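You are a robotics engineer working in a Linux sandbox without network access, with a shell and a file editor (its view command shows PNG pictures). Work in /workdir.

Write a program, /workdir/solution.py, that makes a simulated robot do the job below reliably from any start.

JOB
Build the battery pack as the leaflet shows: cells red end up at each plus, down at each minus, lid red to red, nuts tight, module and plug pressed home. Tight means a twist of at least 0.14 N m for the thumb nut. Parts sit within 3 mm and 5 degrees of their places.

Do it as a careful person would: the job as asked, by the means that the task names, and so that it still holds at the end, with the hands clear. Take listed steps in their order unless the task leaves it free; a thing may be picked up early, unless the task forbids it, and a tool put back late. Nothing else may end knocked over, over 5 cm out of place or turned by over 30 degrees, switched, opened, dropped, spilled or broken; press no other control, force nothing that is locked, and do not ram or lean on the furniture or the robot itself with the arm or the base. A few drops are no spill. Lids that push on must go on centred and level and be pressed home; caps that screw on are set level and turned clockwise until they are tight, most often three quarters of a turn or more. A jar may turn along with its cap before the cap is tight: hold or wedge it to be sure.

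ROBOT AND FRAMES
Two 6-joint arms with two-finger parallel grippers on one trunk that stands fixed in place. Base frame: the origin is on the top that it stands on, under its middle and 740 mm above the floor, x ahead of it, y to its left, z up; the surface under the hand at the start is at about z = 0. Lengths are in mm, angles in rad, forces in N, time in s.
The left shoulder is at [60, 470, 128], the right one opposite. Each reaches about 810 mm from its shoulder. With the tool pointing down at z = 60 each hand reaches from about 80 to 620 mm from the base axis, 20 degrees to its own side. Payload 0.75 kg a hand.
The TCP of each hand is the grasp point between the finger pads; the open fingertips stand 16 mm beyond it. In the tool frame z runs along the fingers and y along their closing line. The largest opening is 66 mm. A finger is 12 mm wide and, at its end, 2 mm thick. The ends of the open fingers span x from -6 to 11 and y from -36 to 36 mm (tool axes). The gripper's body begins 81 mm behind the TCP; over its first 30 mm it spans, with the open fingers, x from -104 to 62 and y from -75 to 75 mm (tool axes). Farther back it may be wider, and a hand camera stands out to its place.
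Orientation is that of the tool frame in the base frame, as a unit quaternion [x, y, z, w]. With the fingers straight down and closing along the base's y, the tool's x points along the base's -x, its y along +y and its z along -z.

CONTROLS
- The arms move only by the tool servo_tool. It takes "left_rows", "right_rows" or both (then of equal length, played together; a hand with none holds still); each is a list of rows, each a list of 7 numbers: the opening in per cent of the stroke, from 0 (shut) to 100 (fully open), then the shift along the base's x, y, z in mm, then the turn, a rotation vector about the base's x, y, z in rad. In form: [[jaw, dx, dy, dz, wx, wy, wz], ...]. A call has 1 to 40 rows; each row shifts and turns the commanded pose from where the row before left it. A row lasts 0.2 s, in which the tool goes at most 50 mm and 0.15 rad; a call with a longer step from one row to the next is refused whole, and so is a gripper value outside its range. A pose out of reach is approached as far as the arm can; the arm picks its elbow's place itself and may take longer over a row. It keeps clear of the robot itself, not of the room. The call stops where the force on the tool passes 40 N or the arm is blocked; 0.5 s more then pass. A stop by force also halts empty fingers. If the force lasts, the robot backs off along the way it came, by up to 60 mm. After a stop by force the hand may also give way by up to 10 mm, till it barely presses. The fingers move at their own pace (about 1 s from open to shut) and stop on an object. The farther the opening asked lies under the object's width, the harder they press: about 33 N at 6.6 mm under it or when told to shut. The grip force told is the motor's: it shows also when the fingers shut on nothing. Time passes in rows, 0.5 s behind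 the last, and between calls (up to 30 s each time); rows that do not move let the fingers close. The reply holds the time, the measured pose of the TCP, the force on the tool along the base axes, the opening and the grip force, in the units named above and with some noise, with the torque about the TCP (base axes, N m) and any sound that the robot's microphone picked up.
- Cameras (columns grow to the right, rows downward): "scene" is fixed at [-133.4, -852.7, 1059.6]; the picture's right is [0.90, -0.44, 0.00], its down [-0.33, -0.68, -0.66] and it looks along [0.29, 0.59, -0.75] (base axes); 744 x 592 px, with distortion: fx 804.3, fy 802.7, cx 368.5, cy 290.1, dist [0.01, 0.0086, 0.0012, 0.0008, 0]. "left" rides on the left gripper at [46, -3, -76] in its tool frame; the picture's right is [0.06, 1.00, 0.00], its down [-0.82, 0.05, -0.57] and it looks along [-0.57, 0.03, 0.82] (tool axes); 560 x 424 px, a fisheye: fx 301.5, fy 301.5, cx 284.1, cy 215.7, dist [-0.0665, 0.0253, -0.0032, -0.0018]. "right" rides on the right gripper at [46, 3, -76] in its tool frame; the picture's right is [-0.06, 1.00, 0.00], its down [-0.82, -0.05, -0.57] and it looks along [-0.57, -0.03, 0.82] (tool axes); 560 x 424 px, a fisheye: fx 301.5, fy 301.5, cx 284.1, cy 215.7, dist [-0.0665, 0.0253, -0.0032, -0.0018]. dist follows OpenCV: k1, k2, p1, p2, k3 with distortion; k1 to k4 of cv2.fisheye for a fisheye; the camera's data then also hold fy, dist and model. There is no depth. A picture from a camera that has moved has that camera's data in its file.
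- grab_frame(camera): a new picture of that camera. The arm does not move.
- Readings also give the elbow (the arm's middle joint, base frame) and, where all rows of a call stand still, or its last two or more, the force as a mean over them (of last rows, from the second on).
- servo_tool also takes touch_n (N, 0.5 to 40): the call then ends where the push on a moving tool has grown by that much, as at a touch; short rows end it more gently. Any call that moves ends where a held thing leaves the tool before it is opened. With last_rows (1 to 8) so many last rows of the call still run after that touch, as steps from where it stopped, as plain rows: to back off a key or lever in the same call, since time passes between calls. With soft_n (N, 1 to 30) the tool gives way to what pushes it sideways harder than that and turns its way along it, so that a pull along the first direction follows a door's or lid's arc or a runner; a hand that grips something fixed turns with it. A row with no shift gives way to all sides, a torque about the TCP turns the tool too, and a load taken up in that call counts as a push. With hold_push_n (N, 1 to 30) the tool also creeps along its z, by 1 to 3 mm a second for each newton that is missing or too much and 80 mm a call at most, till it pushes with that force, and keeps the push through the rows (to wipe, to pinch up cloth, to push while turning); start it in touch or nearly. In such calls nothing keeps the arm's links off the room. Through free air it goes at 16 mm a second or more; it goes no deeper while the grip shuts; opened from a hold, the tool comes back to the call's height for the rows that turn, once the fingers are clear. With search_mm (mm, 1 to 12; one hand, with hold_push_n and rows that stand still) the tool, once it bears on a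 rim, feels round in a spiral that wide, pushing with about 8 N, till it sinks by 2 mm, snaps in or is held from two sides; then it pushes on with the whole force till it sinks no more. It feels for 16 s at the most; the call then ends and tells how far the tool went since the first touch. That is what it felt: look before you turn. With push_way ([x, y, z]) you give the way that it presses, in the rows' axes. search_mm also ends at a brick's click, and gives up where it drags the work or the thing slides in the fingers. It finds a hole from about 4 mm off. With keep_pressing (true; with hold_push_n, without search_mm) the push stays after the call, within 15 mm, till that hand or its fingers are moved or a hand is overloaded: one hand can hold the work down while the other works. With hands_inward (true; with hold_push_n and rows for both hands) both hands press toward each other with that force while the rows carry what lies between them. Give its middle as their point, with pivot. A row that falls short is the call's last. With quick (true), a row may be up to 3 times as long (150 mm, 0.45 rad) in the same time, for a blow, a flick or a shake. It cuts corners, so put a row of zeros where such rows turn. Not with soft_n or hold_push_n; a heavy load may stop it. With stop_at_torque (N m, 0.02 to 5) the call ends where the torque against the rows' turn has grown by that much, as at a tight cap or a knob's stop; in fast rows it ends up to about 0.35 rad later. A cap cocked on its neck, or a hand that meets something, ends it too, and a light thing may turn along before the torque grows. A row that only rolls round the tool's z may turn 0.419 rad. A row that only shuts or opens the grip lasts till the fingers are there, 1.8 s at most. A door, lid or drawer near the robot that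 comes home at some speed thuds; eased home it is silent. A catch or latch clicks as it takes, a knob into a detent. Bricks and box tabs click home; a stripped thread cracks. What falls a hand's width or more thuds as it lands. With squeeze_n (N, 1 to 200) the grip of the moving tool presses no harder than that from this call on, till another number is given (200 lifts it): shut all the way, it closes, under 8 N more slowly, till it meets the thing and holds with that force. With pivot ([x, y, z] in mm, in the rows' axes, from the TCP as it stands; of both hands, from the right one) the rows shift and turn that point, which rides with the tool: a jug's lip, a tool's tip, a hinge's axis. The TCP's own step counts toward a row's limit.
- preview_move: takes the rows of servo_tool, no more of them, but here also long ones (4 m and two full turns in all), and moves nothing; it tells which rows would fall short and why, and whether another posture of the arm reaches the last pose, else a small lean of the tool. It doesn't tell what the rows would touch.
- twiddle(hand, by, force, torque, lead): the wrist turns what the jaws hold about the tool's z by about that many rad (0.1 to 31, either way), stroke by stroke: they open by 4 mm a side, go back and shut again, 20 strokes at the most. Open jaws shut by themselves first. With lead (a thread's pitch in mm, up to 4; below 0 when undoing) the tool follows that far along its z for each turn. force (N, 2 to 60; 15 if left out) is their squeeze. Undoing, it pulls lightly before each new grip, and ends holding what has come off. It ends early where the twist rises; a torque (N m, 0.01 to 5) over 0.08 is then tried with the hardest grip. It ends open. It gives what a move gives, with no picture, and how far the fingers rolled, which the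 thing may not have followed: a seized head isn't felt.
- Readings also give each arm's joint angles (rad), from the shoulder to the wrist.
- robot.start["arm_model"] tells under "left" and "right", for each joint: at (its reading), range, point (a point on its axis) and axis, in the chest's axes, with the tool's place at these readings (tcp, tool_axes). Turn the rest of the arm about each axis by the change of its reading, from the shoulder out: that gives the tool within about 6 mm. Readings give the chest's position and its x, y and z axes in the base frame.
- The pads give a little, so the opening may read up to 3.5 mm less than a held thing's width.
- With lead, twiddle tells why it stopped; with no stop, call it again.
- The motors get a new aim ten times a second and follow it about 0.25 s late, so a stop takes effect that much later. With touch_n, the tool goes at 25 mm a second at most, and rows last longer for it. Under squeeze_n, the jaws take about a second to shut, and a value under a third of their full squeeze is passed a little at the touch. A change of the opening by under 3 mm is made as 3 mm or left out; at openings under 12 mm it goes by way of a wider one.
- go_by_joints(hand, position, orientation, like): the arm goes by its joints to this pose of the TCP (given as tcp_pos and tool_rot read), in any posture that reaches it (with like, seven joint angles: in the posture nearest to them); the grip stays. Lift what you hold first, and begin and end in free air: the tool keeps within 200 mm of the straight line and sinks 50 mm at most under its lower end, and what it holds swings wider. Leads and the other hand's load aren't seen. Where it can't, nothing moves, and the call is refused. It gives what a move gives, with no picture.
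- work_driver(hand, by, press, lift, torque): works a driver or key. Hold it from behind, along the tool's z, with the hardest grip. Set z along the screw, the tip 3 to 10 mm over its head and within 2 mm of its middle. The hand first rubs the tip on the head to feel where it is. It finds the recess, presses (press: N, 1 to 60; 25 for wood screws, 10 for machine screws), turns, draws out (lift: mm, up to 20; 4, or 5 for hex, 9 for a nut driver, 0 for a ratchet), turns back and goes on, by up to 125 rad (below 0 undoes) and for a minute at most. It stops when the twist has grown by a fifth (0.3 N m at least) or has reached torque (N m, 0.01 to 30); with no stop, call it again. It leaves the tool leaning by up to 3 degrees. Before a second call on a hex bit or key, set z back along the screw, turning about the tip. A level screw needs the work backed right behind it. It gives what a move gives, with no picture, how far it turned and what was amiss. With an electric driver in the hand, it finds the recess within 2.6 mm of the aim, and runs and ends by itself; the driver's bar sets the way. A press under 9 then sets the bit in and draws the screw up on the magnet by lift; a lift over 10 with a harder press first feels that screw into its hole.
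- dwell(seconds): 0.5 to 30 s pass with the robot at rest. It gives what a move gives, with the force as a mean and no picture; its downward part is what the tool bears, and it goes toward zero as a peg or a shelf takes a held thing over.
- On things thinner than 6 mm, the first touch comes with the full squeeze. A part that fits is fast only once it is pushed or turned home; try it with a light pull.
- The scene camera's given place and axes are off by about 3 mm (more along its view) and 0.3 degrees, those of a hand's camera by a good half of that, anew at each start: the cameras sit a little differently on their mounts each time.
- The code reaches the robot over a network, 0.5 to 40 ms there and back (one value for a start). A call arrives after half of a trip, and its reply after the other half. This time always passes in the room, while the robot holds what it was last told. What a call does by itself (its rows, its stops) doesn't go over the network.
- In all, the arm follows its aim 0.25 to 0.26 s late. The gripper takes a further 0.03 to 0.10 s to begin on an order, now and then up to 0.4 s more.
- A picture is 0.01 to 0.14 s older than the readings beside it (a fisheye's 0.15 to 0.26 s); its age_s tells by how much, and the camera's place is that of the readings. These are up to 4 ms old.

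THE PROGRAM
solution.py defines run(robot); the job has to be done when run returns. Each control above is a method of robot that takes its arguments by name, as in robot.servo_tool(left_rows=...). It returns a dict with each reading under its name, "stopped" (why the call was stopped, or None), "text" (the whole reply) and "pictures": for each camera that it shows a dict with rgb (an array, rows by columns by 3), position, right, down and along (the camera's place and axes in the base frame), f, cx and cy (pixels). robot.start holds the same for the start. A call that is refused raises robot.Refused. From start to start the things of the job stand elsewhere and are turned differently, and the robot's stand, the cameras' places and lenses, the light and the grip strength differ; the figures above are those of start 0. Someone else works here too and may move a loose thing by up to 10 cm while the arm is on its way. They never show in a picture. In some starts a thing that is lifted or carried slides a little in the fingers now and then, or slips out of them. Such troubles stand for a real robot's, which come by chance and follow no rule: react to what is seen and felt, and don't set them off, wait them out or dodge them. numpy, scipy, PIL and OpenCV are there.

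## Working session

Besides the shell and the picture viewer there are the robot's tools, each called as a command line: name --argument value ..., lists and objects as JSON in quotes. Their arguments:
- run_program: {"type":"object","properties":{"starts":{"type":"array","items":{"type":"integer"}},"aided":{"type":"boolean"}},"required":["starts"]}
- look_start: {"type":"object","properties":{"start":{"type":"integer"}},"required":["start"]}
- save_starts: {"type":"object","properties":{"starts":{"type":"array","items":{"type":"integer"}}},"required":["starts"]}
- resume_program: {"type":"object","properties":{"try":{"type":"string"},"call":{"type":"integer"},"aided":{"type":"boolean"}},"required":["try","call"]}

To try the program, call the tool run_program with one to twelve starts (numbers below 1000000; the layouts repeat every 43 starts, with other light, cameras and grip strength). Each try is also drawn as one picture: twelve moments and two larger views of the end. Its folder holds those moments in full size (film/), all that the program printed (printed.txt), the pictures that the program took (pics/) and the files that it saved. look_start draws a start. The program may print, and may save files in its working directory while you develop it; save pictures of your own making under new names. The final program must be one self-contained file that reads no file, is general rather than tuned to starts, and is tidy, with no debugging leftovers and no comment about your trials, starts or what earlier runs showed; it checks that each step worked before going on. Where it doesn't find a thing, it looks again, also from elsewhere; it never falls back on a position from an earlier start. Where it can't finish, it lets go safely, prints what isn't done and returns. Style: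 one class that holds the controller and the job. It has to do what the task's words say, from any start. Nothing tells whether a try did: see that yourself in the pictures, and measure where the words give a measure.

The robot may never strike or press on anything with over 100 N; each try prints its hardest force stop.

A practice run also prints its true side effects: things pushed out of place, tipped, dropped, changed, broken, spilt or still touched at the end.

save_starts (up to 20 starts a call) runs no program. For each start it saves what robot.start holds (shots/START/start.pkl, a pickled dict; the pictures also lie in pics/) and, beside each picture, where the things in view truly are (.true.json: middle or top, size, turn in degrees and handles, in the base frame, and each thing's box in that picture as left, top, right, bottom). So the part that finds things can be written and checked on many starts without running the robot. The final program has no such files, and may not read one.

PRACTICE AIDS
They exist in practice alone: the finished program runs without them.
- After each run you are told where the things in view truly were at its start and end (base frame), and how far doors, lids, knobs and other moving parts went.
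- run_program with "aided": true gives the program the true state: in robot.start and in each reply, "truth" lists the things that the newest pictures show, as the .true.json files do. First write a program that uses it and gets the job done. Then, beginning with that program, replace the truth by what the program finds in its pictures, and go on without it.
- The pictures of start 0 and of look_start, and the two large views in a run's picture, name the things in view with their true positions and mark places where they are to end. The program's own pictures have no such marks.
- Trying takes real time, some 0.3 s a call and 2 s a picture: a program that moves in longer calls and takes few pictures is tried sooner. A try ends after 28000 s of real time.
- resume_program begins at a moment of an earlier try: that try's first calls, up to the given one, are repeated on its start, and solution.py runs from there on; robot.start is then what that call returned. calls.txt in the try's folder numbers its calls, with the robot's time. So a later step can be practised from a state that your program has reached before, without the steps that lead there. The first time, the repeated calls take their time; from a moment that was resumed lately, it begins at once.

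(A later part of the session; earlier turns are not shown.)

```bash
cd /workdir/dev; cat src/30_vision* src/35_detect*
```

```text
# ---------------------------------------------------------------- comparing parts with pictures

TABLE_RGB = np.array([78, 116, 165.0])
# Per colour, once the table is balanced to TABLE_RGB: log brightness, redness, blueness; their spreads; and the
# correlation of redness with blueness.
PALETTE = np.array([
    [5.76, -0.090, 0.124, 0.20, 0.014, 0.014, -0.10],
    [5.92, -0.036, 0.046, 0.30, 0.015, 0.015, -0.17],
    [5.18, -0.033, 0.044, 0.26, 0.014, 0.014, 0.03],
    [5.62, 0.254, 0.021, 0.18, 0.066, 0.016, -0.43],
    [6.20, -0.025, 0.032, 0.24, 0.025, 0.015, -0.18],
    [5.86, 0.043, -0.202, 0.30, 0.018, 0.045, -0.62],
    [5.05, -0.214, -0.083, 0.25, 0.054, 0.033, 0.85],
    [5.47, -0.213, 0.041, 0.29, 0.070, 0.016, -0.15],
    [5.60, 0.030, -0.159, 0.20, 0.032, 0.040, -0.77],
    [5.66, 0.190, -0.092, 0.23, 0.048, 0.049, -0.85],
    [5.44, -0.115, 0.266, 0.21, 0.026, 0.047, -0.80],
    [5.94, -0.041, 0.043, 0.24, 0.014, 0.017, -0.23],
    [5.27, -0.034, 0.040, 0.27, 0.013, 0.014, 0.00],
    [4.23, -0.029, 0.041, 0.39, 0.016, 0.020, 0.10],
    [0, 0, 0, 1e3, 1e3, 1e3, 0]], np.float32)
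# A finger in the tool's frame, y counted outward from the opening: its corners, and the edges that the camera sees.
FINGER_CORNERS = np.array([[9, 0, 16.4], [-1.5, 0, 16], [8.3, 3.4, 16], [-26.4, 6.9, -53], [-25, 9, -62], [0, 26, -75],
                           [19.5, 25, -38], [22.5, 23.5, -61], [27.5, 23.5, -58], [28.5, 23.7, -46], [28.3, 5, -47]])
FINGER_EDGES = np.array([[[8.53, 3.82, 15], [17.44, 21.1, -28]], [[9, 0.06, 16.51], [0.7, -0.15, 16.09]],
                         [[-1.88, 0.05, 15], [-23.52, 6.07, -45]]])


def hit_solids(shape, eye, way):
    """Distance to the first solid on each ray, that solid's colour and the face that is met."""
    way = np.where(abs(way) < 1e-7, 1e-7, way)
    distance, solid, face = np.full(len(way), np.inf), np.zeros(len(way), int), np.zeros(len(way), int)
    a, b = (shape.low - eye) / way, (shape.high - eye) / way
    inside = np.flatnonzero(np.minimum(a, b).max(1).clip(0) <= np.maximum(a, b).min(1))
    if len(inside):
        way, offset, is_round = way[inside], shape.centre - eye, shape.round
        near, far = 0, np.inf
        for k in range(3):
            middle, half = offset[:, k] / way[:, k, None], shape.half[:, k] / abs(way[:, k, None])
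            near, far = np.maximum(near, middle - half), np.minimum(far, middle + half)
        flat = (way[:, :2] ** 2).sum(1)[:, None]
        middle = way[:, :2] @ offset[is_round, :2].T / flat
        square = middle ** 2 - ((offset[is_round, :2] ** 2).sum(1) - shape.half[is_round, 0] ** 2) / flat
        half = np.where(square > 0, np.sqrt(abs(square)), -1)
        near[:, is_round] = np.maximum(near[:, is_round], middle - half)
        near[:, is_round] += np.where(near[:, is_round] > middle + half, np.inf, 0)
        near[near > far] = np.inf
        solid[inside], distance[inside] = near.argmin(1), near.min(1)
        met = solid[inside]
        gap = abs(way * np.minimum(distance[inside], 1e5)[:, None] - offset[met]) - shape.half[met]
        face[inside] = np.where(is_round[met], 2 * (gap[:, 2] > -1e-4), gap.argmax(1))
    return distance, shape.colour[solid], face


def cast(scene, camera, way):
    """Distance, colour, face and number of the part that each ray (camera's frame) meets first; the table is -1."""
    way = way @ camera[:3, :3].T
    distance, colour = np.full(len(way), np.inf), np.where(way[:, 2] < -0.1, TABLE, ANY)
    face, number = np.zeros(len(way), int), np.full(len(way), -1)
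    for i, (shape, where) in enumerate(scene):
        offset = apply(where, shape.middle) - camera[:3, 3]
        near = np.flatnonzero((way @ offset).clip(0) ** 2 >= offset @ offset - shape.radius ** 2)
        if len(near):
            met = hit_solids(shape, apply(inverse(where), camera[:3, 3]), way[near] @ where[:3, :3])
            first = met[0] < distance[near]
            near = near[first]
            distance[near], colour[near], face[near], number[near] = *(a[first] for a in met), i
    return distance, colour, face, number


def on_finger(points, side, opening):
    return (points + [0, opening / 2, 0]) * [1, side, 1]


def finger_mask(lens, size, mount, opening):
    mask = np.zeros(size, np.uint8)
    for side in (1, -1):
        corners = apply(inverse(mount), on_finger(FINGER_CORNERS, side, opening))
        for piece in (corners[:8], corners[[4, 5, 7, 8, 9, 10]]):
            lines = np.concatenate([piece[:, None] * t + piece * (1 - t) for t in (0, 0.25, 0.5)]).reshape(-1, 3)
            cv2.fillConvexPoly(mask, cv2.convexHull(project(lens, lines).round().astype(np.int32)), 1)
    return cv2.dilate(mask, cv2.getStructuringElement(cv2.MORPH_ELLIPSE, (7, 7))) > 0


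def make_view(picture, mount=None, opening=0.0):
    """A picture with its colours balanced on the table, and the part of it that the fingers leave free."""
    rgb, lens = picture["rgb"].astype(np.float32), lens_of(picture)
    y, x = np.indices(rgb.shape[:2])
    free = np.ones(x.shape, bool)
    if mount is not None:
        free = ~finger_mask(lens, x.shape, mount, opening) & (length(np.stack([x, y], -1) - lens.centre) < 292)
    free[:3] = free[-3:] = free[:, :3] = free[:, -3:] = False
    few = rgb[::4, ::4][free[::4, ::4]]
    red, green, blue = few.T
    table = few[(blue > 1.35 * red) & (green > 1.12 * red) & (blue > 1.15 * green) & (blue > 60)]
    gain = TABLE_RGB / np.median(table, axis=0) if len(table) > 100 else np.ones(3)
    return Record(rgb=cv2.GaussianBlur(rgb * gain.astype(np.float32), (0, 0), 0.6), lens=lens, free=free,
                  camera=camera_pose(picture), hand=None, maps=None)


def usable(view, pixel):
    height, width = view.free.shape
    x, y = pixel[..., 0].round().astype(int), pixel[..., 1].round().astype(int)
    return view.free[y.clip(0, height - 1), x.clip(0, width - 1)]


def sample(image, pixel):
    pixel = pixel.astype(np.float32)
    return cv2.remap(image, pixel[..., 0], pixel[..., 1], cv2.INTER_LINEAR, borderMode=cv2.BORDER_REPLICATE)


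def features(rgb):
    total = rgb.sum(-1) + 24
    return np.stack([np.log(total), (rgb[..., 0] - rgb[..., 1]) / total, (rgb[..., 2] - rgb[..., 1]) / total], -1)


def likeness(feature, colour, shade=1.0):
    """How like the given colours these pixels are, from 0 to 1; shade widens what is allowed in brightness."""
    known = PALETTE[colour]
    bright, red, blue = np.moveaxis((feature - known[..., :3]) / known[..., 3:6], -1, 0)
    link = known[..., 6]
    return 1 / (1 + (((bright / shade) ** 2 + red ** 2 + (blue - link * red) ** 2 / (1 - link ** 2)) / 12) ** 2)


def loose_likeness(feature, colour):
    """Likeness that allows for the hand's shadow and for glare."""
    glare = 0.7 * (feature[..., 0] > 6.3) * np.isin(colour, (BRASS, GREEN, BLUE))
    return np.maximum(likeness(feature, colour, 1.7), glare)


def normals(lens, seen, tangent):
    along = project(lens, seen + 0.1 * tangent) - project(lens, seen)
    return along[:, ::-1] * [1, -1]


def visible_edges(view, scene, number):
    """Points on one part's visible edges: their places in the part, their normals and the colours on both sides."""
    shape, where = scene[number]
    to_camera = inverse(view.camera) @ where
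    eye = inverse(to_camera)[:3, 3]
    skip = max(1, int(3 * length(eye) / view.lens.f[0] / shape.step))
    own, side, at, tangent = (a[::skip].copy() for a in (shape.own, shape.side, shape.at, shape.tangent))
    flank = side != 0
    out = eye[:2] - shape.centre[own[flank], :2]
    angle = np.arctan2(out[:, 1], out[:, 0]) + side[flank] * np.arccos(
        np.minimum(shape.half[own[flank], 0] / np.maximum(length(out), 1e-6), 1))
    at[flank, 0], at[flank, 1] = np.cos(angle), np.sin(angle)
    point = shape.centre[own] + shape.half[own] * at
    seen = apply(to_camera, point)
    pixel, depth = project(view.lens, seen), length(seen)
    normal = normals(view.lens, seen, tangent @ to_camera[:3, :3].T)
    keep = np.flatnonzero(usable(view, pixel) & (length(normal) * depth > 0.01 * view.lens.f[0]))
    keep = keep[cast(scene, view.camera, unit(seen[keep]))[0] > depth[keep] - 0.3]
    normal = unit(normal[keep])
    beside = pixel[keep] + np.array([-2.4, -0.4, 0.4, 2.4])[:, None, None] * normal
    _, colour, face, _ = (a.reshape(4, -1) for a in cast(scene, view.camera, rays(view.lens, beside.reshape(-1, 2))))
    look = np.where(colour[1] == colour[2], colour * 3 + face, colour)
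    clean = (look[0] == look[1]) & (look[2] == look[3]) & (look[1] != look[2])
    edges = Record(point=point[keep[clean]], normal=normal[clean], colours=colour[1:3, clean].T)
    return place_edges(view, edges, where)


def place_edges(view, edges, where):
    """Sets the edges' pixels, and their slope: how far they move along their normals as the part shifts and turns."""
    to_camera = inverse(view.camera) @ where
    seen = apply(to_camera, edges.point)
    edges.pixel = project(view.lens, seen)
    moved = project(view.lens, seen + 0.01 * to_camera[:3, :3].T[:, None])
    shift = 100 * ((moved - edges.pixel) * edges.normal).sum(2).T
    edges.slope = np.hstack([shift, np.cross(edges.point, shift)])
    return edges


def edge_scores(view, edges, reach):
    """How much each place along each normal, in half pixels, looks like that edge; the steepness and contrast there."""
    offsets = np.arange(-2 * reach - 5, 2 * reach + 6) / 2
    pixel = edges.pixel[:, None] + offsets[:, None] * edges.normal[:, None]
    along = edges.normal[:, None, ::-1] * [1, -1]
    line = sum(sample(view.rgb, pixel + k * along) for k in (-1, 0, 1)) / 3
    light = line ** 2 / 128
    steep, contrast = length(light[:, 6:-4] - light[:, 4:-6]), length(line[:, 10:] - line[:, :-10])
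    feature = features(line)
    like = loose_likeness(feature[:, :-10], edges.colours[:, :1])
    like *= loose_likeness(feature[:, 10:], edges.colours[:, 1:])
    peak = steep / (cv2.dilate(steep, np.ones((1, 11))) + 1e-3)
    score = like * contrast ** 2 / (contrast ** 2 + 18 ** 2) * peak ** 2 * usable(view, pixel[:, 5:-5])
    return score.astype(np.float32), steep, contrast


def nearest_edges(view, edges, reach):
    """The best edge near each point: its offset along the normal, and its weight."""
    score, steep, contrast = edge_scores(view, edges, reach + 2)
    offsets = np.arange(score.shape[1]) / 2 - reach - 2
    score[:, :2] = score[:, -2:] = 0
    score[:, 2:-2] *= (steep[:, 2:-2] >= steep[:, 1:-3]) & (steep[:, 2:-2] > steep[:, 3:-1])
    rows = np.arange(len(score))
    best = (score * np.exp(-0.5 * (offsets / (0.8 * reach)) ** 2)).argmax(1).clip(2, len(offsets) - 3)
    a, b, c = (steep[rows, best + k] for k in (-2, 0, 2))
    fine = (0.5 * (a - c) / np.minimum(a - 2 * b + c, -1e-3)).clip(-0.6, 0.6)
    return offsets[best] + fine, score[rows, best] * np.minimum(contrast[rows, best] / 60, 1)


def search_edges(view, edges, effect, random):
    """The mix of the given unit changes that brings most edges onto their like in the picture (cross-entropy)."""
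    reach = int(np.clip(3 * np.percentile(length(effect), 70) + 2, 4, 45))
    score, size = edge_scores(view, edges, reach)[0], effect.shape[1]
    mean, root = np.zeros(size), 1.3 * np.eye(size)
    for blur in (reach / 3, reach / 5, reach / 8, reach / 12, 1.5, 1):
        blurred = np.pad(cv2.GaussianBlur(score, (0, 1), max(blur, 1)), ((0, 0), (1, 1)))
        tries = mean + random.standard_normal((200 * size, size)) @ root.T
        columns = (2 * (tries @ effect.T + reach) + 1.5).astype(int).clip(0, blurred.shape[1] - 1)
        total = blurred[np.arange(len(score)), columns].sum(1) * np.exp(-0.01 * (tries ** 2).sum(1))
        best = tries[np.argsort(-total)[:10 * size]]
        mean, root = best.mean(0), np.linalg.cholesky(1.5 * np.atleast_2d(np.cov(best.T)) + 1e-4 * np.eye(size))
    return mean


def agreement(view, scene, number):
    """How well the picture's colours fit one part's visible surface, from 0 to 1, and that surface's pixels."""
    shape, where = scene[number]
    outline = project(view.lens, apply(inverse(view.camera) @ where, corners_of(shape))).clip(0, view.free.shape[::-1])
    low, high = outline.min(0), outline.max(0)
    step = max(1.0, np.sqrt(np.prod(high - low) / 1500))
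    pixel = np.mgrid[low[0]:high[0]:step, low[1]:high[1]:step].reshape(2, -1).T
    pixel = pixel[usable(view, pixel)]
    _, colour, _, met = cast(scene, view.camera, rays(view.lens, pixel))
    own = (met == number) & (colour != ANY)
    if not own.any():
        return 0.0, 0.0
    like = loose_likeness(features(sample(view.rgb, pixel[own][None])[0]), colour[own])
    return float(like.mean()), own.sum() * step ** 2


def measure_mount(view, mount, opening):
    """The camera's true place on the tool, from the outlines of the open fingers."""
    counts, spread, change = (30, 12, 30), np.array([1.5, 1.5, 3, 0.003, 0.003, 0.003]), np.zeros(6)
    line = np.concatenate([np.linspace(a, b, n) for (a, b), n in zip(FINGER_EDGES, counts)])
    tangent = np.repeat(unit(FINGER_EDGES[:, 1] - FINGER_EDGES[:, 0]), counts, 0)
    point = np.concatenate([on_finger(line, side, opening) for side in (1, -1)])
    inner = np.concatenate([on_finger(0 * line + [4, 5, 0], side, opening) for side in (1, -1)])
    tangent, rows = np.concatenate([tangent, tangent * [1, -1, 1]]), np.arange(len(point))
    for reach in (20, 14, 8, 5, 3, 3):
        to_camera = inverse(mount @ twist(change))
        seen = apply(to_camera, point)
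        pixel, normal = project(view.lens, seen), unit(normals(view.lens, seen, tangent @ to_camera[:3, :3].T))
        normal *= np.sign(((pixel - project(view.lens, apply(to_camera, inner))) * normal).sum(1))[:, None]
        offsets = np.arange(-2 * reach - 4, 2 * reach + 5) / 2
        grey = sample(view.rgb, pixel[:, None] + offsets[:, None] * normal[:, None]).mean(2)
        steep = (grey[:, 2:] ** 2 - grey[:, :-2] ** 2) / 128
        best = ((grey[:, 6:-2] + 8) / (grey[:, 2:-6] + 8)).argmax(1) + 3
        for _ in range(2):
            best = (best + np.argmax([steep[rows, best + k] for k in (-1, 0, 1)], 0) - 1).clip(2, steep.shape[1] - 3)
        a, b, c = (steep[rows, best + k] for k in (-2, 0, 2))
        found = offsets[best + 1] + (0.5 * (a - c) / np.minimum(a - 2 * b + c, -1e-3)).clip(-0.6, 0.6)
        shift = 100 * ((project(view.lens, seen + 0.01 * np.eye(3)[:, None]) - pixel) * normal).sum(2).T
        slope, step = -np.hstack([shift, np.cross(seen, shift)]), np.zeros(6)
        for scale in (reach / 2, reach / 4, reach / 6):
            weighted = slope.T * (np.clip(b / 25, 0, 1) / (1 + ((found - slope @ step) / scale) ** 2))
            step = np.linalg.solve(weighted @ slope + np.diag(spread ** -2), weighted @ found - change / spread ** 2)
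        change += step
    return mount @ twist(change)



# ---------------------------------------------------------------- finding parts by their colours

WORK_LOW, WORK_HIGH = np.array([[-100, -600], [640, 600]])
FAMILIES = [(STEEL, WHITE, GREY), (BLACK, DARK, PIT), (YELLOW, BRASS), [TABLE], [RED], [GREEN], [TEAL], [ORANGE], [BLUE]]
LEAFLET = make_shape([box(ANY, span(430), (-3, 100), (0, 303))])
LEAFLET_LEAN = spin(X, -0.47)


def on_table(place):
    return pose((*place[:2], 0), turn(place[2] * Z))


def in_work_area(points):
    return ((points[..., :2] > WORK_LOW) & (points[..., :2] < WORK_HIGH)).all(-1)


def grouped(groups, weights):
    """A pattern: groups of points, each of one colour."""
    sizes = [len(points) for _, points in groups]
    return Record(point=np.concatenate([points for _, points in groups]), weight=np.divide(weights, sum(weights)),
                  colour=np.repeat([colour for colour, _ in groups], sizes),
                  mean=np.repeat(np.eye(len(sizes)) / sizes, sizes, 0))


def make_pattern(scene, eye, margin):
    """What an eye sees of a thing that stands at the origin, and of the table just round it."""
    shape, where = scene[0]
    ahead, radius, size = apply(where, shape.middle) - eye, shape.radius + margin + 6, 100
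    across = unit(np.cross(ahead, (1, 0.618, 0)))
    grid = np.linspace(-radius, radius, size)
    way = unit(ahead + grid[:, None, None] * across + grid[:, None] * unit(np.cross(ahead, across))).reshape(-1, 3)
    distance, colour, _, number = cast(scene, pose(eye), way)
    hit, step = number >= 0, grid[1] - grid[0]
    height = np.median(eye[2] + way[hit, 2] * distance[hit]) / 2
    points = eye + way * np.where(hit, distance, (height - eye[2]) / way[:, 2].clip(None, -0.01))[:, None]
    out = step * cv2.distanceTransform((~hit).astype(np.uint8).reshape(size, size), cv2.DIST_L2, 5).ravel()
    groups, weights = [], []
    for own in np.setdiff1d(colour[hit], ANY):
        inside = np.flatnonzero(cv2.erode((colour == own).astype(np.uint8).reshape(size, size), np.ones((2, 2))))
        if len(inside) > (0.2 if own in (BLACK, DARK, PIT) else 0.02) * hit.sum():
            groups.append((own, points[inside[np.linspace(0, len(inside) - 1, 10 + int(len(inside) ** 0.5)).astype(int)]]))
            weights.append(len(inside) ** 0.35)
    ring = np.flatnonzero((out > margin) & (out < margin + max(2, step)))
    return grouped([*groups, (TABLE, points[ring[::1 + len(ring) // 70]])], [*weights, 0.6 * sum(weights)])


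def pattern_scores(view, maps, pattern, places):
    """For each place (x, y and turn), how well all the pattern's colours are met, from 0 to 1."""
    flat = (pattern.point[:, 0] + 1j * pattern.point[:, 1]) * np.exp(1j * places[:, 2:])
    points = np.stack([flat.real + places[:, :1], flat.imag + places[:, 1:2], flat.real * 0 + pattern.point[:, 2]], -1)
    like = maps[(pattern.colour, *pixels_of(view, points))]
    return (np.exp(np.log(like @ pattern.mean + 0.1) @ pattern.weight) - 0.1) * in_work_area(places)


def climb(view, maps, pattern, places, spreads, random):
    """Improves each of these places by random steps of falling size."""
    radius = length(pattern.point[:, :2]).mean()
    for spread in spreads:
        steps = random.standard_normal((len(places), 40 + 300 // len(places), 3))
        steps[:, 0] = 0
        tries = places[:, None] + spread * steps * [1, 1, 0.7 / radius]
        scores = pattern_scores(view, maps, pattern, tries.reshape(-1, 3)).reshape(len(places), -1)
        places = tries[np.arange(len(places)), scores.argmax(1)]
    return places, scores.max(1)


def distinct(places, scores, apart, count):
    """The best places, leaving out those that lie near a better one."""
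    kept, places = [], places[np.argsort(-scores)]
    while len(places) and len(kept) < count:
        kept.append(places[0])
        places = places[length(places[:, :2] - places[0, :2]) > apart]
    return np.array(kept)


def seed_places(view, maps, pattern, random):
    """Random places at which a point of a pattern meets a pixel of its colour."""
    seeds, eye = [np.zeros((1, 3))], view.camera[:3, 3]
    for colour in np.setdiff1d(pattern.colour, TABLE):
        pixels, own = np.argwhere(maps[colour] > 0.5)[:, ::-1], pattern.point[pattern.colour == colour]
        if len(pixels) > 5:
            way = rays(view.lens, random.choice(pixels, 6000)) @ view.camera[:3, :3].T
            point, yaw = random.choice(own, 6000), random.uniform(-np.pi, np.pi, 6000)
            met = eye + way * ((point[:, 2] - eye[2]) / way[:, 2].clip(None, -0.01))[:, None]
            flat = (point[:, 0] + 1j * point[:, 1]) * np.exp(1j * yaw)
            seeds.append(np.c_[met[:, 0] - flat.real, met[:, 1] - flat.imag, yaw][in_work_area(met)][:1000])
    return np.concatenate(seeds)


def colour_maps(view, scene):
    """How like each colour every pixel is; where fingers or known things are, no colour counts for or against."""
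    if view.maps is None:
        feature = features(view.rgb)
        view.maps = np.array([likeness(feature, colour) for colour in range(ANY)])
        best = view.maps.max(0)
        for family in map(list, FAMILIES):
            view.maps[family] = np.minimum(3 * view.maps[family], 1) * (view.maps[family].max(0) / best) ** 4
    height, width = view.free.shape
    pixel = np.moveaxis(np.mgrid[1:height:3, 1:width:3][::-1], 0, -1)
    taken = cast(scene, view.camera, rays(view.lens, pixel.reshape(-1, 2)))[3].reshape(pixel.shape[:2]) >= 0
    taken = cv2.resize(cv2.dilate(taken.astype(np.uint8), np.ones((3, 3))), (width, height)) > 0
    maps = np.where(view.free & ~taken, view.maps, np.float32(0.1))
    maps[TABLE][taken | ~view.free] = 0.6
    return maps


def pixels_of(view, points):
    """Rows and columns at which points of the base frame are seen; points out of sight fall on the border."""
    x, y = np.moveaxis(project(view.lens, apply(inverse(view.camera), points)).round().astype(int), -1, 0)
    return y.clip(0, view.free.shape[0] - 1), x.clip(0, view.free.shape[1] - 1)


def detect(view, maps, scene, random):
    """The best score and place of a thing that is given as it stands at the origin."""
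    def improved(place, spreads):
        eye = apply(inverse(on_table(place)), view.camera[:3, 3])
        seen = make_pattern(scene, eye, 0.8 + 1.5 * length(eye) / view.lens.f[0])
        (place,), (score,) = climb(view, maps, seen, place[None], spreads, random)
        return score, place

    pattern, radius = make_pattern(scene, 3000 * Z, 10), scene[0][0].radius
    places = seed_places(view, maps, pattern, random)
    places = distinct(places, pattern_scores(view, maps, pattern, places), radius / 4, 30)
    places, scores = climb(view, maps, pattern, places, radius / np.array([4, 6, 10, 16]), random)
    if scores.max() < 0.2:
        return 0.0, places[0]
    good = scores > 0.7 * scores.max()
    found = [improved(place + [0, 0, turned], radius / np.array([3, 5, 10]))
             for place in distinct(places[good], scores[good], radius, 3) for turned in np.arange(8) * np.pi / 4]
    for count, spreads in ((5, (4, 3, 2)), (3, (2, 1, 0.5))):
        found = [improved(place, spreads) for _, place in sorted(found, key=lambda pair: -pair[0])[:count]]
    return max(found, key=lambda pair: pair[0])


def detect_leaflet(view, maps, random):
    """The leaflet stands ahead and faces the robot; its white margins and the table round its foot give its place."""
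    def line(start, end, lean=LEAFLET_LEAN):
        return apply(lean, np.linspace(start, end, 16))

    pattern = grouped([(WHITE, line((-205, 0, 5), (205, 0, 5))), (TABLE, line((-215, -6, 0), (215, -6, 0), np.eye(4))),
                       (WHITE, np.concatenate([line((x, 0, 5), (x, 0, 250)) for x in (-205, 205)])),
                       (TABLE, np.concatenate([line((x, 0, 0), (x, 0, 70)) for x in (-217, 217)])),
                       (WHITE, np.concatenate([line((-195, 0, z), (195, 0, z)) for z in (30, 80, 130, 200)])),
                       (TABLE, line((-215, -30, 0), (215, -30, 0), np.eye(4)))], [1, 1, 1, 1, 2, 1])
    maps = np.maximum(maps, 0.5 * maps[[BLACK, DARK, PIT]].max(0))
    places = random.uniform((250, -350, -1.95), (560, 350, -1.2), (40000, 3))
    scores = np.concatenate([pattern_scores(view, maps, pattern, some) for some in np.split(places, 20)])
    places, scores = climb(view, maps, pattern, distinct(places, scores, 15, 30), (20, 14, 10, 7, 5, 3, 2), random)
    scores *= abs(places[:, 2] + np.pi / 2) < 0.45
    return scores.max(), places[scores.argmax()]


def without_arms(view, other):
    """Fills in what the dark arms hide in a fixed camera's picture from another one."""
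    dark = [cv2.blur(colour_maps(some, [])[[BLACK, DARK, PIT]].max(0), (9, 9)) for some in (view, other)]
    view.rgb, view.maps = np.where((dark[0] > dark[1] + 0.3)[..., None], other.rgb, view.rgb), None
    return view


def cell_in_stand(hole, red_up):
    return pose((*hole, CELL_IN_STAND)) @ spin(X, 0 if red_up else np.pi)


def read_stand(view, scene, stand, holes, random):
    """The poses in the stand of the cells that are plainly seen in these holes."""
    maps = np.concatenate([colour_maps(view, []), [0.5 * view.free]])
    options = {hole: [[], [cell_in_stand(hole, True)], [cell_in_stand(hole, False)]] for hole in holes}
    chosen, sure = {hole: options[hole][2] for hole in holes}, {}
    for hole in holes * 2:
        points = np.r_[random.uniform((-6, -6, 26), (6, 6, 33), (150, 3)), random.uniform(-6, (6, 6, 26), (80, 3))]
        points = apply(stand, points + (*hole, CELL_IN_STAND))
        way, scores = unit(apply(inverse(view.camera), points)), []
        for chosen[hole] in options[hole]:
            cells = [(SHAPES["cell"], stand @ local) for some in chosen.values() for local in some]
            scores.append(maps[(cast(scene + cells, view.camera, way)[1], *pixels_of(view, points))].mean())
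        _, second, best = np.argsort(scores)
        chosen[hole], sure[hole] = options[hole][best], scores[best] > max(0.6, scores[second] + 0.12)
    return [local for hole in holes if sure[hole] for local in chosen[hole]]
```

```bash
cd /workdir/dev; cat src/40_arm* src/45_grasps* src/50_state*
```

```text
# ---------------------------------------------------------------- the arms

SHOULDERS = dict(left=np.array([60, 470, 128.1]), right=np.array([60, -470, 128.1]))
JOINT_AXES = (Z, Y, Y, Z, Y, Z)
LINKS = np.array([[0, 0, 0], [59.55, 0, 300], [0, 0, 200], [0, 0, 100], [0, 0, 104.7], [0, 0, 95]])
UPPER_ARM, FOREARM, HAND = length(LINKS[1]), 300.0, 199.7
ELBOW_OFFSET = np.arctan2(LINKS[1, 0], LINKS[1, 2])
JOINT_LOW, JOINT_HIGH = np.array([[-2.7, -1.5, 0.52, -1.9, 0.3, -2.98], [2.7, 1.17, 2.9, 1.9, 2.14, 2.98]])
PLAY = np.array([5.5, 10, 6, 1.5, 2, 3]) * 1e-3
MASSES = [(1, (20, 0, 190), 0.8), (2, (0, 0, 180), 1.2), (5, (0, 0, -20), 0.9)]
SOFTNESS = np.array([0, 18, 23, 0, 0, 0]) * 1e-6
COMPLIANCE = np.array([2.6, 2.8, 3.2, 12, 15, 12]) * 1e-6
STROKE = 66.1


def chain(joints):
    """The frames of the six joints and of the tool, from the shoulder."""
    frames, end = [], np.eye(4)
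    for axis, angle, link in zip(JOINT_AXES, joints, LINKS):
        frames.append(end @ spin(axis, angle))
        end = frames[-1] @ pose(link)
    return frames + [end]


def solve_joints(tools):
    """Joint angles, elbow up, for tool poses given from the shoulder; out of reach the elbow comes out straight."""
    axes = tools[..., :3, :3]
    wrist = tools[..., :3, 3] - HAND * axes[..., 2]
    swing, out = np.arctan2(wrist[..., 1], wrist[..., 0]), length(wrist[..., :2])
    bend = np.arccos(((length(wrist) ** 2 - UPPER_ARM ** 2 - FOREARM ** 2) / (2 * UPPER_ARM * FOREARM)).clip(-1, 1))
    lean = np.arctan2(out, wrist[..., 2]) - np.arctan2(FOREARM * np.sin(bend), UPPER_ARM + FOREARM * np.cos(bend))
    forearm = Rotation.from_euler("ZY", np.stack([swing, lean + bend], -1).reshape(-1, 2)).as_matrix()
    rest = np.swapaxes(forearm.reshape(axes.shape), -1, -2) @ axes
    return np.stack([swing, lean - ELBOW_OFFSET, bend + ELBOW_OFFSET, np.arctan2(rest[..., 1, 2], rest[..., 0, 2]),
                     np.arccos(rest[..., 2, 2].clip(-1, 1)), np.arctan2(rest[..., 2, 1], -rest[..., 2, 0])], -1)


def droop(joints):
    """How far each joint must be led against the arm's weight."""
    frames = chain(joints)
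    masses = [(apply(frames[i], place), mass) for i, place, mass in MASSES]
    return SOFTNESS * [sum(mass * np.cross(at - frames[j][:3, 3], Z) for at, mass in masses[max(0, min(j - 1, 2)):])
                       @ frames[j][:3, :3] @ JOINT_AXES[j] for j in range(6)]


def ramp(distance, speed):
    """The share of a move that is done after each row, starting and ending gently."""
    return (1 - np.cos(np.linspace(0, np.pi, 3 + int(np.ceil(8 * distance / speed))))) / 2


def finger_balls():
    balls = []
    for z in (14.5, 12, 9, 5.5, 1.5, -3, -8.5, -15, -23, -32, -43, -56):
        back, front = -0.36 * (16 - z), 9.7 + 0.21 * (16 - z)
        inner, outer = 0.1 * (16 - z), min(2.7 + 0.4 * (16 - z), 28)
        radius = (outer - inner) / 2
        balls += [(x, inner + radius, z, radius) for x in np.linspace(back + radius * 0.8, front - radius * 0.8, 4)]
    return np.array(balls)


FINGER_BALLS = finger_balls()
BODY_BALLS = np.array([(x, y, -97, 22) for x in (-20, 10, 40) for y in (-54, -27, 0, 27, 54)]
                      + [(x, y, z, 24) for x, z in ((-50, -110), (-82, -105), (-85, -135)) for y in (-12, 12)]
                      + [(0, 0, z, 45) for z in (-130, -165, -200, -215)], float)


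def hand_balls(opening):
    """Balls that fill the gripper, in the tool's frame: x, y, z and radius."""
    finger = FINGER_BALLS + [0, opening / 2, 0, 0]
    return np.concatenate([finger, finger * [1, -1, 1, 1], BODY_BALLS])


def part_balls(shape):
    """Balls that roughly fill a part."""
    size = shape.high - shape.low
    radius = size.min() / 2
    lines = [np.linspace(low + radius, high - radius, 1 + int(np.ceil((high - low) / radius - 2.1)))
             for low, high in zip(shape.low, shape.high)]
    centres = np.stack(np.meshgrid(*lines), -1).reshape(-1, 3)
    return np.c_[centres, np.full(len(centres), radius)]


TRUNK = [(make_shape([disc(ANY, 0, 0, 49, (0, 45)), disc(ANY, 0, 0, 42, (45, 105))]), np.eye(4)),
         (make_shape([disc(ANY, 0, 0, 28, (0, 560))]), pose((0, 0, 85), turn(-0.38 * Y)))]
TRUNK += [(make_shape([disc(ANY, 0, 0, 115, (0, 14)), disc(ANY, 0, 0, 75, (14, 170)),
                       box(ANY, (-215, 0), span(110), (0, 55))]), pose(shoulder * [1, 1, 0]))
          for shoulder in SHOULDERS.values()]
PARKED = np.array([0, -0.35, 1.9, 0, 1.59, 0])


# ---------------------------------------------------------------- grasps

def make_seat(parent, local, entry, hover):
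    """A part's place in its parent (the table is None), and the heights above it at which it enters and is clear."""
    return Record(parent=parent, local=local, entry=entry, hover=hover, turned=0.0)


def make_grasp(centre, approach, closing, width, depth, cost, ahead=4.0):
    """The tool's pose in a part's frame that has the part's centre of grip so far ahead of and beyond the TCP."""
    axes = np.column_stack([np.cross(closing, approach), closing, approach])
    return Record(tool=pose(centre - axes @ (ahead, 0, depth), axes), width=width, opening=width + min(12, 0.7 * width),
                  cost=cost, unsteady=(centre[0] / 35) ** 2)


def leaning(closing, degrees):
    return turn(np.radians(degrees) * closing) @ -Z


def fan(centre, closings, width, depth, leans, cost=0.0):
    """Grasps that lean from straight down by these angles about the closing line."""
    return [make_grasp(np.array(centre), leaning(closing, lean), closing, width, depth,
                       cost + 0.3 * (min(abs(lean), 180 - abs(lean)) / 45) ** 2) for closing in closings for lean in leans]


def flipped(grasps):
    return [Record(**{**vars(grasp), "tool": spin(Y, np.pi) @ grasp.tool}) for grasp in grasps]


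def bar_grasps(closings):
    return [grasp for x in (0, 22, -22, 44, -44, 66, -66)
            for grasp in fan((x, 0, 6.5), closings, 30, 11, (0, 15, -15, 30, -30), (x / 90) ** 2)]


CELL_GRASPS = (fan((0, 0, 18), [Y], 18, 3, (0, 12, -12, 24, -24, 36, -36))
               + fan((0, 0, 19), [Y], 18, 11, (35, -35, 45, -45, 55, -55), 0.5)
               + [make_grasp(0 * Z, X, Y, 18, 10, 0.2)])
GRASPS = dict(
    cell=CELL_GRASPS + flipped(CELL_GRASPS),
    spacer=bar_grasps([Y]), lid=bar_grasps([Y, -Y]),
    nut=fan((0, 0, 11.5), [Y], 20.2, 10.5, (0, 15, -15, 30, -30, 45, -45)),
    module=fan((0, 0, 14.5), [Y, -Y], 12.5, 12, [0]) + fan((0, 0, 15), [Y, -Y], 12.5, 13.3, (15, -15, 30, -30), 0.1),
    plug=fan((0, 0, 15.5), [X, -X], 18.6, 13.5, [0, *np.outer((35, 45, 55, 72, 90, 108, 125), (1, -1)).ravel()]))
TURNING_GRASP = make_grasp(11.5 * Z, -Z, Y, 20.2, 10.5, 0, 0)
# The turns after which a part is as before.
EQUALS = {kind: np.array([spin(Z, 2 * np.pi * i / count) for i in range(count)])
          for kind, count in dict(cell=24, nut=24, spacer=2, plug=2, lid=1, module=1).items()}
# How a part can be left lying on the table.
RESTS = dict(cell=[pose(9 * Z, turn(np.pi / 2 * Y))], plug=[pose((0, 16, 5.7), turn(np.pi / 2 * X))],
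             **{kind: [np.eye(4)] for kind in ("cradle", "stand", "spacer", "lid", "nut", "module")})



# ---------------------------------------------------------------- the controller and the job

KINDS = ["cradle", "stand", *["cell"] * 6, "spacer", "lid", "nut", "nut", "module", "plug"]
# Spread of an arm's errors: joint offsets, shift and turn of its foot, and what is left at the tool in any posture.
ARM_SPREAD = np.array([0.02, 0.008, 0.008, 0.05, 0.025, 0.03, 4, 4, 3, 0.007, 0.007, 0.003,
                       0.5, 0.5, 0.5, 0.004, 0.004, 0.002])
CAMERA_SPREAD = np.array([3, 3, 6, 0.006, 0.006, 0.006])
PUSH_FITS = ("module", "plug")
RUN_DOWN = 34.0
ASIDE = [(0, 0), (1.3, 0), (-1.3, 0), (0, 1.3), (0, -1.3), (2.6, 0), (-2.6, 0)]


def make_steps(cradle, lid):
    """The leaflet's steps in their order: a kind of part goes into a seat, or the nut in a seat is tightened."""
    def step(name, kind, parent, local, entry, hover):
        return Record(name=name, kind=kind, seat=make_seat(parent, local, entry, hover), tight=None)

    def tightening(name, nut):
        return Record(name=name, kind="nut", seat=nut.seat, tight=False)

    first, second = (step(f"set on thumb nut {i + 1}", "nut", cradle, pose((x, 0, 89.6)), 1.4, 32)
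                     for i, x in enumerate(STUDS))
    return [*[step(f"put a cell into socket {i + 1}", "cell", cradle,
                   pose((SOCKETS[i], 0, CELL_IN_CRADLE)) @ spin(X, np.pi * i), 12.7, 75) for i in (0, 2, 4, 1, 3, 5)],
            step("put on the spacer", "spacer", cradle, pose(POST_TOP * Z), 28.3, 55),
            step("put on the lid", "lid", cradle, pose((CELL_IN_CRADLE + CELL_HALF) * Z), 15.5, 45),
            first, tightening("tighten thumb nut 1", first), second, tightening("tighten thumb nut 2", second),
            tightening("pull thumb nut 1 tight again", first),
            step("press in the module", "module", lid, pose((MODULE_X, 0, 11.2)), 7.8, 38),
            step("press in the plug", "plug", lid, pose((PLUG_X, 0, 11.2)), 7.8, 38)]


class Setback(Exception):
    """A step did not go as meant; the job takes stock and tries again."""


class NoWay(Setback):
    """An arm has no clear way to a pose."""


class Impasse(Exception):
    """The job can't be finished."""


class PackBuilder:
    def __init__(self, robot):
        self.robot, self.random = robot, np.random.default_rng(0)
        self.hands = [self.make_hand(name, slice(18 * i, 18 * i + 18)) for i, name in enumerate(SHOULDERS)]
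        self.scene_camera = Record(name="scene", slot=slice(36, 42), parent=None, mount=np.eye(4),
                                   local=camera_pose(robot.start["pictures"]["scene"]))
        self.parts = [Record(kind=kind, shape=SHAPES[kind], slot=slice(42 + 6 * i, 48 + 6 * i), parent=None, local=None,
                             seat=None, match=None, hint=None, ghost=[], rough=True)
                      for i, kind in enumerate(KINDS)]
        self.cradle, self.stand, self.lid = (self.parts[KINDS.index(kind)] for kind in ("cradle", "stand", "lid"))
        self.covariance = np.diag(np.r_[ARM_SPREAD, ARM_SPREAD, CAMERA_SPREAD, np.zeros(6 * len(KINDS))] ** 2)
        self.fixtures, self.steps, self.snaps = list(TRUNK), make_steps(self.cradle, self.lid), 0

    def make_hand(self, name, slot):
        start, shoulder = self.robot.start, SHOULDERS[name]
        picture, opening = start["pictures"][name], start[name + "_grip_width"]
        tool = pose(start[name + "_tcp_pos"], Rotation.from_quat(start[name + "_tool_rot"]).as_matrix())
        joints, given = solve_joints(pose(-shoulder) @ tool), inverse(tool) @ camera_pose(picture)
        view = make_view(picture, given, opening)
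        return Record(name=name, shoulder=shoulder, slot=slot, error=np.zeros(18), given_mount=given,
                      mount=measure_mount(view, given, opening), sight=Record(lens=view.lens, free=view.free), joints=joints,
                      command=joints, bias=np.zeros(6), play=PLAY, way=np.zeros(6), in_step=False, opening=opening,
                      jaw=100.0, held=None, leg=None, angles=start[name + "_joint angles"], force=0 * Z, torque=0 * Z)

    # ------------------------------------------------------------ where things are

    def lineage(self, part):
        """A part and the parts that bear it, from the lowest up."""
        return [*self.lineage(part.parent), part] if part in self.parts else []

    def known(self, kind=None):
        return [part for part in self.parts
                if kind in (None, part.kind) and all(link.local is not None for link in self.lineage(part))]

    @staticmethod
    def foot(hand):
        return pose(hand.shoulder, np.eye(3)) @ twist(hand.error[6:12])

    def tool_at(self, hand, joints):
        """Where the tool truly is at these readings of the joints."""
        return self.foot(hand) @ chain(joints + hand.error[:6])[-1] @ twist(hand.error[12:])

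    def joints_for(self, hand, tools):
        return solve_joints(inverse(self.foot(hand)) @ tools @ inverse(twist(hand.error[12:]))) - hand.error[:6]

    def where(self, thing):
        if thing in self.hands:
            return self.tool_at(thing, thing.joints)
        return np.eye(4) if thing is None else self.where(thing.parent) @ thing.local

    def motion(self, thing):
        """How each entry of the filter's state shifts and turns a hand or a part, in the base frame."""
        if thing is None:
            return np.zeros((6, len(self.covariance)))
        if thing in self.hands:
            result, foot = self.motion(None), self.foot(thing)
            axes = [adjoint(foot @ frame)[:, 3:] @ axis for frame, axis in zip(chain(thing.joints), JOINT_AXES)]
            result[:, thing.slot] = np.column_stack([*axes, adjoint(foot), adjoint(self.where(thing))])
        else:
            result = self.motion(thing.parent)
            result[:, thing.slot] = adjoint(self.where(thing))
        return result

    def link(self, hand, part):
        """How each entry of the state moves a part against a hand's camera, in the part's frame."""
        return adjoint(inverse(self.where(part))) @ (self.motion(part) - self.motion(hand))

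    def loosen(self, part, shift, yaw, rise=0.0, tilt=0.0):
        """Allows that a part has moved by about so much: along the table, about the upright, up, and out of level."""
        axes = np.kron(np.eye(2), self.where(part)[:3, :3])
        spread = axes.T @ np.diag([shift, shift, rise, tilt, tilt, yaw]) ** 2 @ axes
        if part.kind in ("cell", "nut"):
            spread[5] = spread[:, 5] = 0
        self.covariance[part.slot, part.slot] += spread

    def assign(self, part, parent, where, spread, seat=None):
        """Takes a part to be at this pose, on or in the parent (the table is None), whatever was known before."""
        part.local, part.parent, part.seat, part.ghost = inverse(self.where(parent)) @ where, parent, seat, []
        self.covariance[part.slot] = self.covariance[:, part.slot] = 0
        self.loosen(part, *spread)

    def correct(self, change):
        for hand in self.hands:
            hand.error = hand.error + change[hand.slot]
        for thing in (self.scene_camera, *self.known()):
            thing.local = thing.local @ twist(change[thing.slot])

    def snapshot(self):
        return self.covariance.copy(), [(thing, dict(vars(thing))) for thing in (*self.hands, *self.parts, self.scene_camera)]

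    def restore(self, snapshot):
        self.covariance = snapshot[0].copy()
        for thing, fields in snapshot[1]:
            vars(thing).update(fields)

    def set_joints(self, hand, joints):
        """Takes new readings; what is left of the arm's error fades as its posture changes."""
        keep, rest = np.exp(-length(joints - hand.joints) / 0.7), slice(hand.slot.start + 12, hand.slot.stop)
        self.covariance[rest] *= keep
        self.covariance[:, rest] *= keep
        self.covariance[rest, rest] += np.diag((1 - keep ** 2) * ARM_SPREAD[12:] ** 2)
        hand.error[12:] *= keep
        hand.joints = joints

    def scene(self, ignore=()):
        return [(part.shape, self.where(part)) for part in self.known() if part not in ignore] + self.fixtures

    # ------------------------------------------------------------ looking

    def picture(self, hand):
        picture = self.robot.grab_frame(camera=hand.name)["pictures"][hand.name]
        if hand is self.scene_camera:
            view = make_view(picture)
        else:
            self.set_joints(hand, solve_joints(pose(-hand.shoulder) @ camera_pose(picture) @ inverse(hand.given_mount)))
            view = make_view(picture, hand.mount, hand.opening)
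        view.hand, view.camera = hand, self.where(hand) @ hand.mount
        return view

    def look(self, hand):
        view = self.picture(hand)
        for part in self.known():
            self.loosen(part, 0.05, 0.0005)
        self.refine(view)
        return view

    def edges_in(self, view, parts):
        scene, known = self.scene(), self.known()
        edges = {part: visible_edges(view, scene, known.index(part)) for part in parts}
        return {part: found for part, found in edges.items() if len(found.point) >= 8}

    def refine(self, view):
        """Fits arm and parts to a picture, and notes for each part what share of its edges was found there."""
        def change_by(step):
            change[:] += step
            self.correct(step)
            view.camera = self.where(view.hand) @ view.hand.mount

        change, (values, vectors) = np.zeros(len(self.covariance)), np.linalg.eigh(self.covariance)
        change_by(0 * change)
        for part in self.parts:
            part.match = None
        parts = [part for part in self.known() if length(self.where(part)[:3, 3] - view.camera[:3, 3]) < 2.3 * view.lens.f[0]]
        root = vectors * np.sqrt(values.clip(0))
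        edges = self.edges_in(view, parts)
        for group in [parts, *[[part] for part in parts]]:
            for scale in (1.0, 0.3):
                step, rest = self.search(view, {part: edges[part] for part in group if part in edges}, scale * root)
                if step is None:
                    break
                change_by(step)
                edges = {part: found for part, found in edges.items() if part not in group}
                edges.update(self.edges_in(view, group))
                searched = rest / scale
            if group is parts and (step is not None or scale < 1):
                root = searched
        covariance = self.covariance
        for reach in (4, 2, 2):
            step, covariance = self.settle(view, edges, change, reach)
            change_by(step)
            if reach == 4:
                edges = self.edges_in(view, parts)
            else:
                edges = {part: found for part, found in edges.items() if part.match > 0.25}
        self.covariance = (covariance + covariance.T) / 2

    def search(self, view, edges, root):
        """A wide search along the changes that move these edges most; gives the change and the spread that is left."""
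        if not edges:
            return None, root
        for part, found in edges.items():
            place_edges(view, found, self.where(part))
        effect = np.concatenate([found.slope @ self.link(view.hand, part) for part, found in edges.items()]) @ root
        few = slice(None, None, 1 + len(effect) // 400)
        ways, sizes, mixes = np.linalg.svd(effect[few], full_matrices=False)
        count = min(6, (sizes > 0.7 * np.sqrt(len(ways))).sum())
        if not count:
            return None, root
        joined = Record(**{name: np.concatenate([getattr(found, name) for found in edges.values()])[few]
                           for name in ("pixel", "normal", "colours")})
        basis = root @ mixes[:count].T
        mix = search_edges(view, joined, ways[:, :count] * sizes[:count], self.random)
        return basis @ mix, root - basis @ mixes[:count]

    def settle(self, view, edges, change, reach):
        """One robust update of the filter from the edges nearest to where they are expected."""
        measures = [(part, place_edges(view, found, self.where(part)).slope, self.link(view.hand, part),
                     *nearest_edges(view, found, reach)) for part, found in edges.items()]
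        step, size = np.zeros(len(change)), len(change)
        for scale in (reach / 2, reach / 3, reach / 4):
            information, pull = np.zeros((size, size)), np.zeros(size)
            for part, slope, link, offset, weight in measures:
                miss, distance = offset - slope @ (link @ step), length(self.where(part)[:3, 3] - view.camera[:3, 3])
                part.match = np.mean((abs(miss) < max(1, 0.45 * view.lens.f[0] / distance)) & (weight > 0.1))
                weighted, flaw = slope.T * (2 * weight / (1 + (miss / scale) ** 2)), 0.05 + 0.0008 * distance
                flaws = np.repeat([flaw, flaw / part.shape.radius], 3) ** 2
                weighted = link.T @ np.linalg.solve(np.eye(6) + weighted @ slope * flaws, weighted)
                information, pull = information + weighted @ slope @ link, pull + weighted @ offset
            covariance = np.linalg.solve(np.eye(size) + self.covariance @ information, self.covariance)
            step = covariance @ (pull + information @ change) - change
        return step, covariance

    def seen(self, view, part):
        """Whether a fitted picture shows a part where it is thought to be; None if too little of it is in sight."""
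        fit, area = agreement(view, self.scene(), self.known().index(part))
        return None if part.match is None or area < 200 else bool(part.match > 0.25 and fit > 0.33)
```

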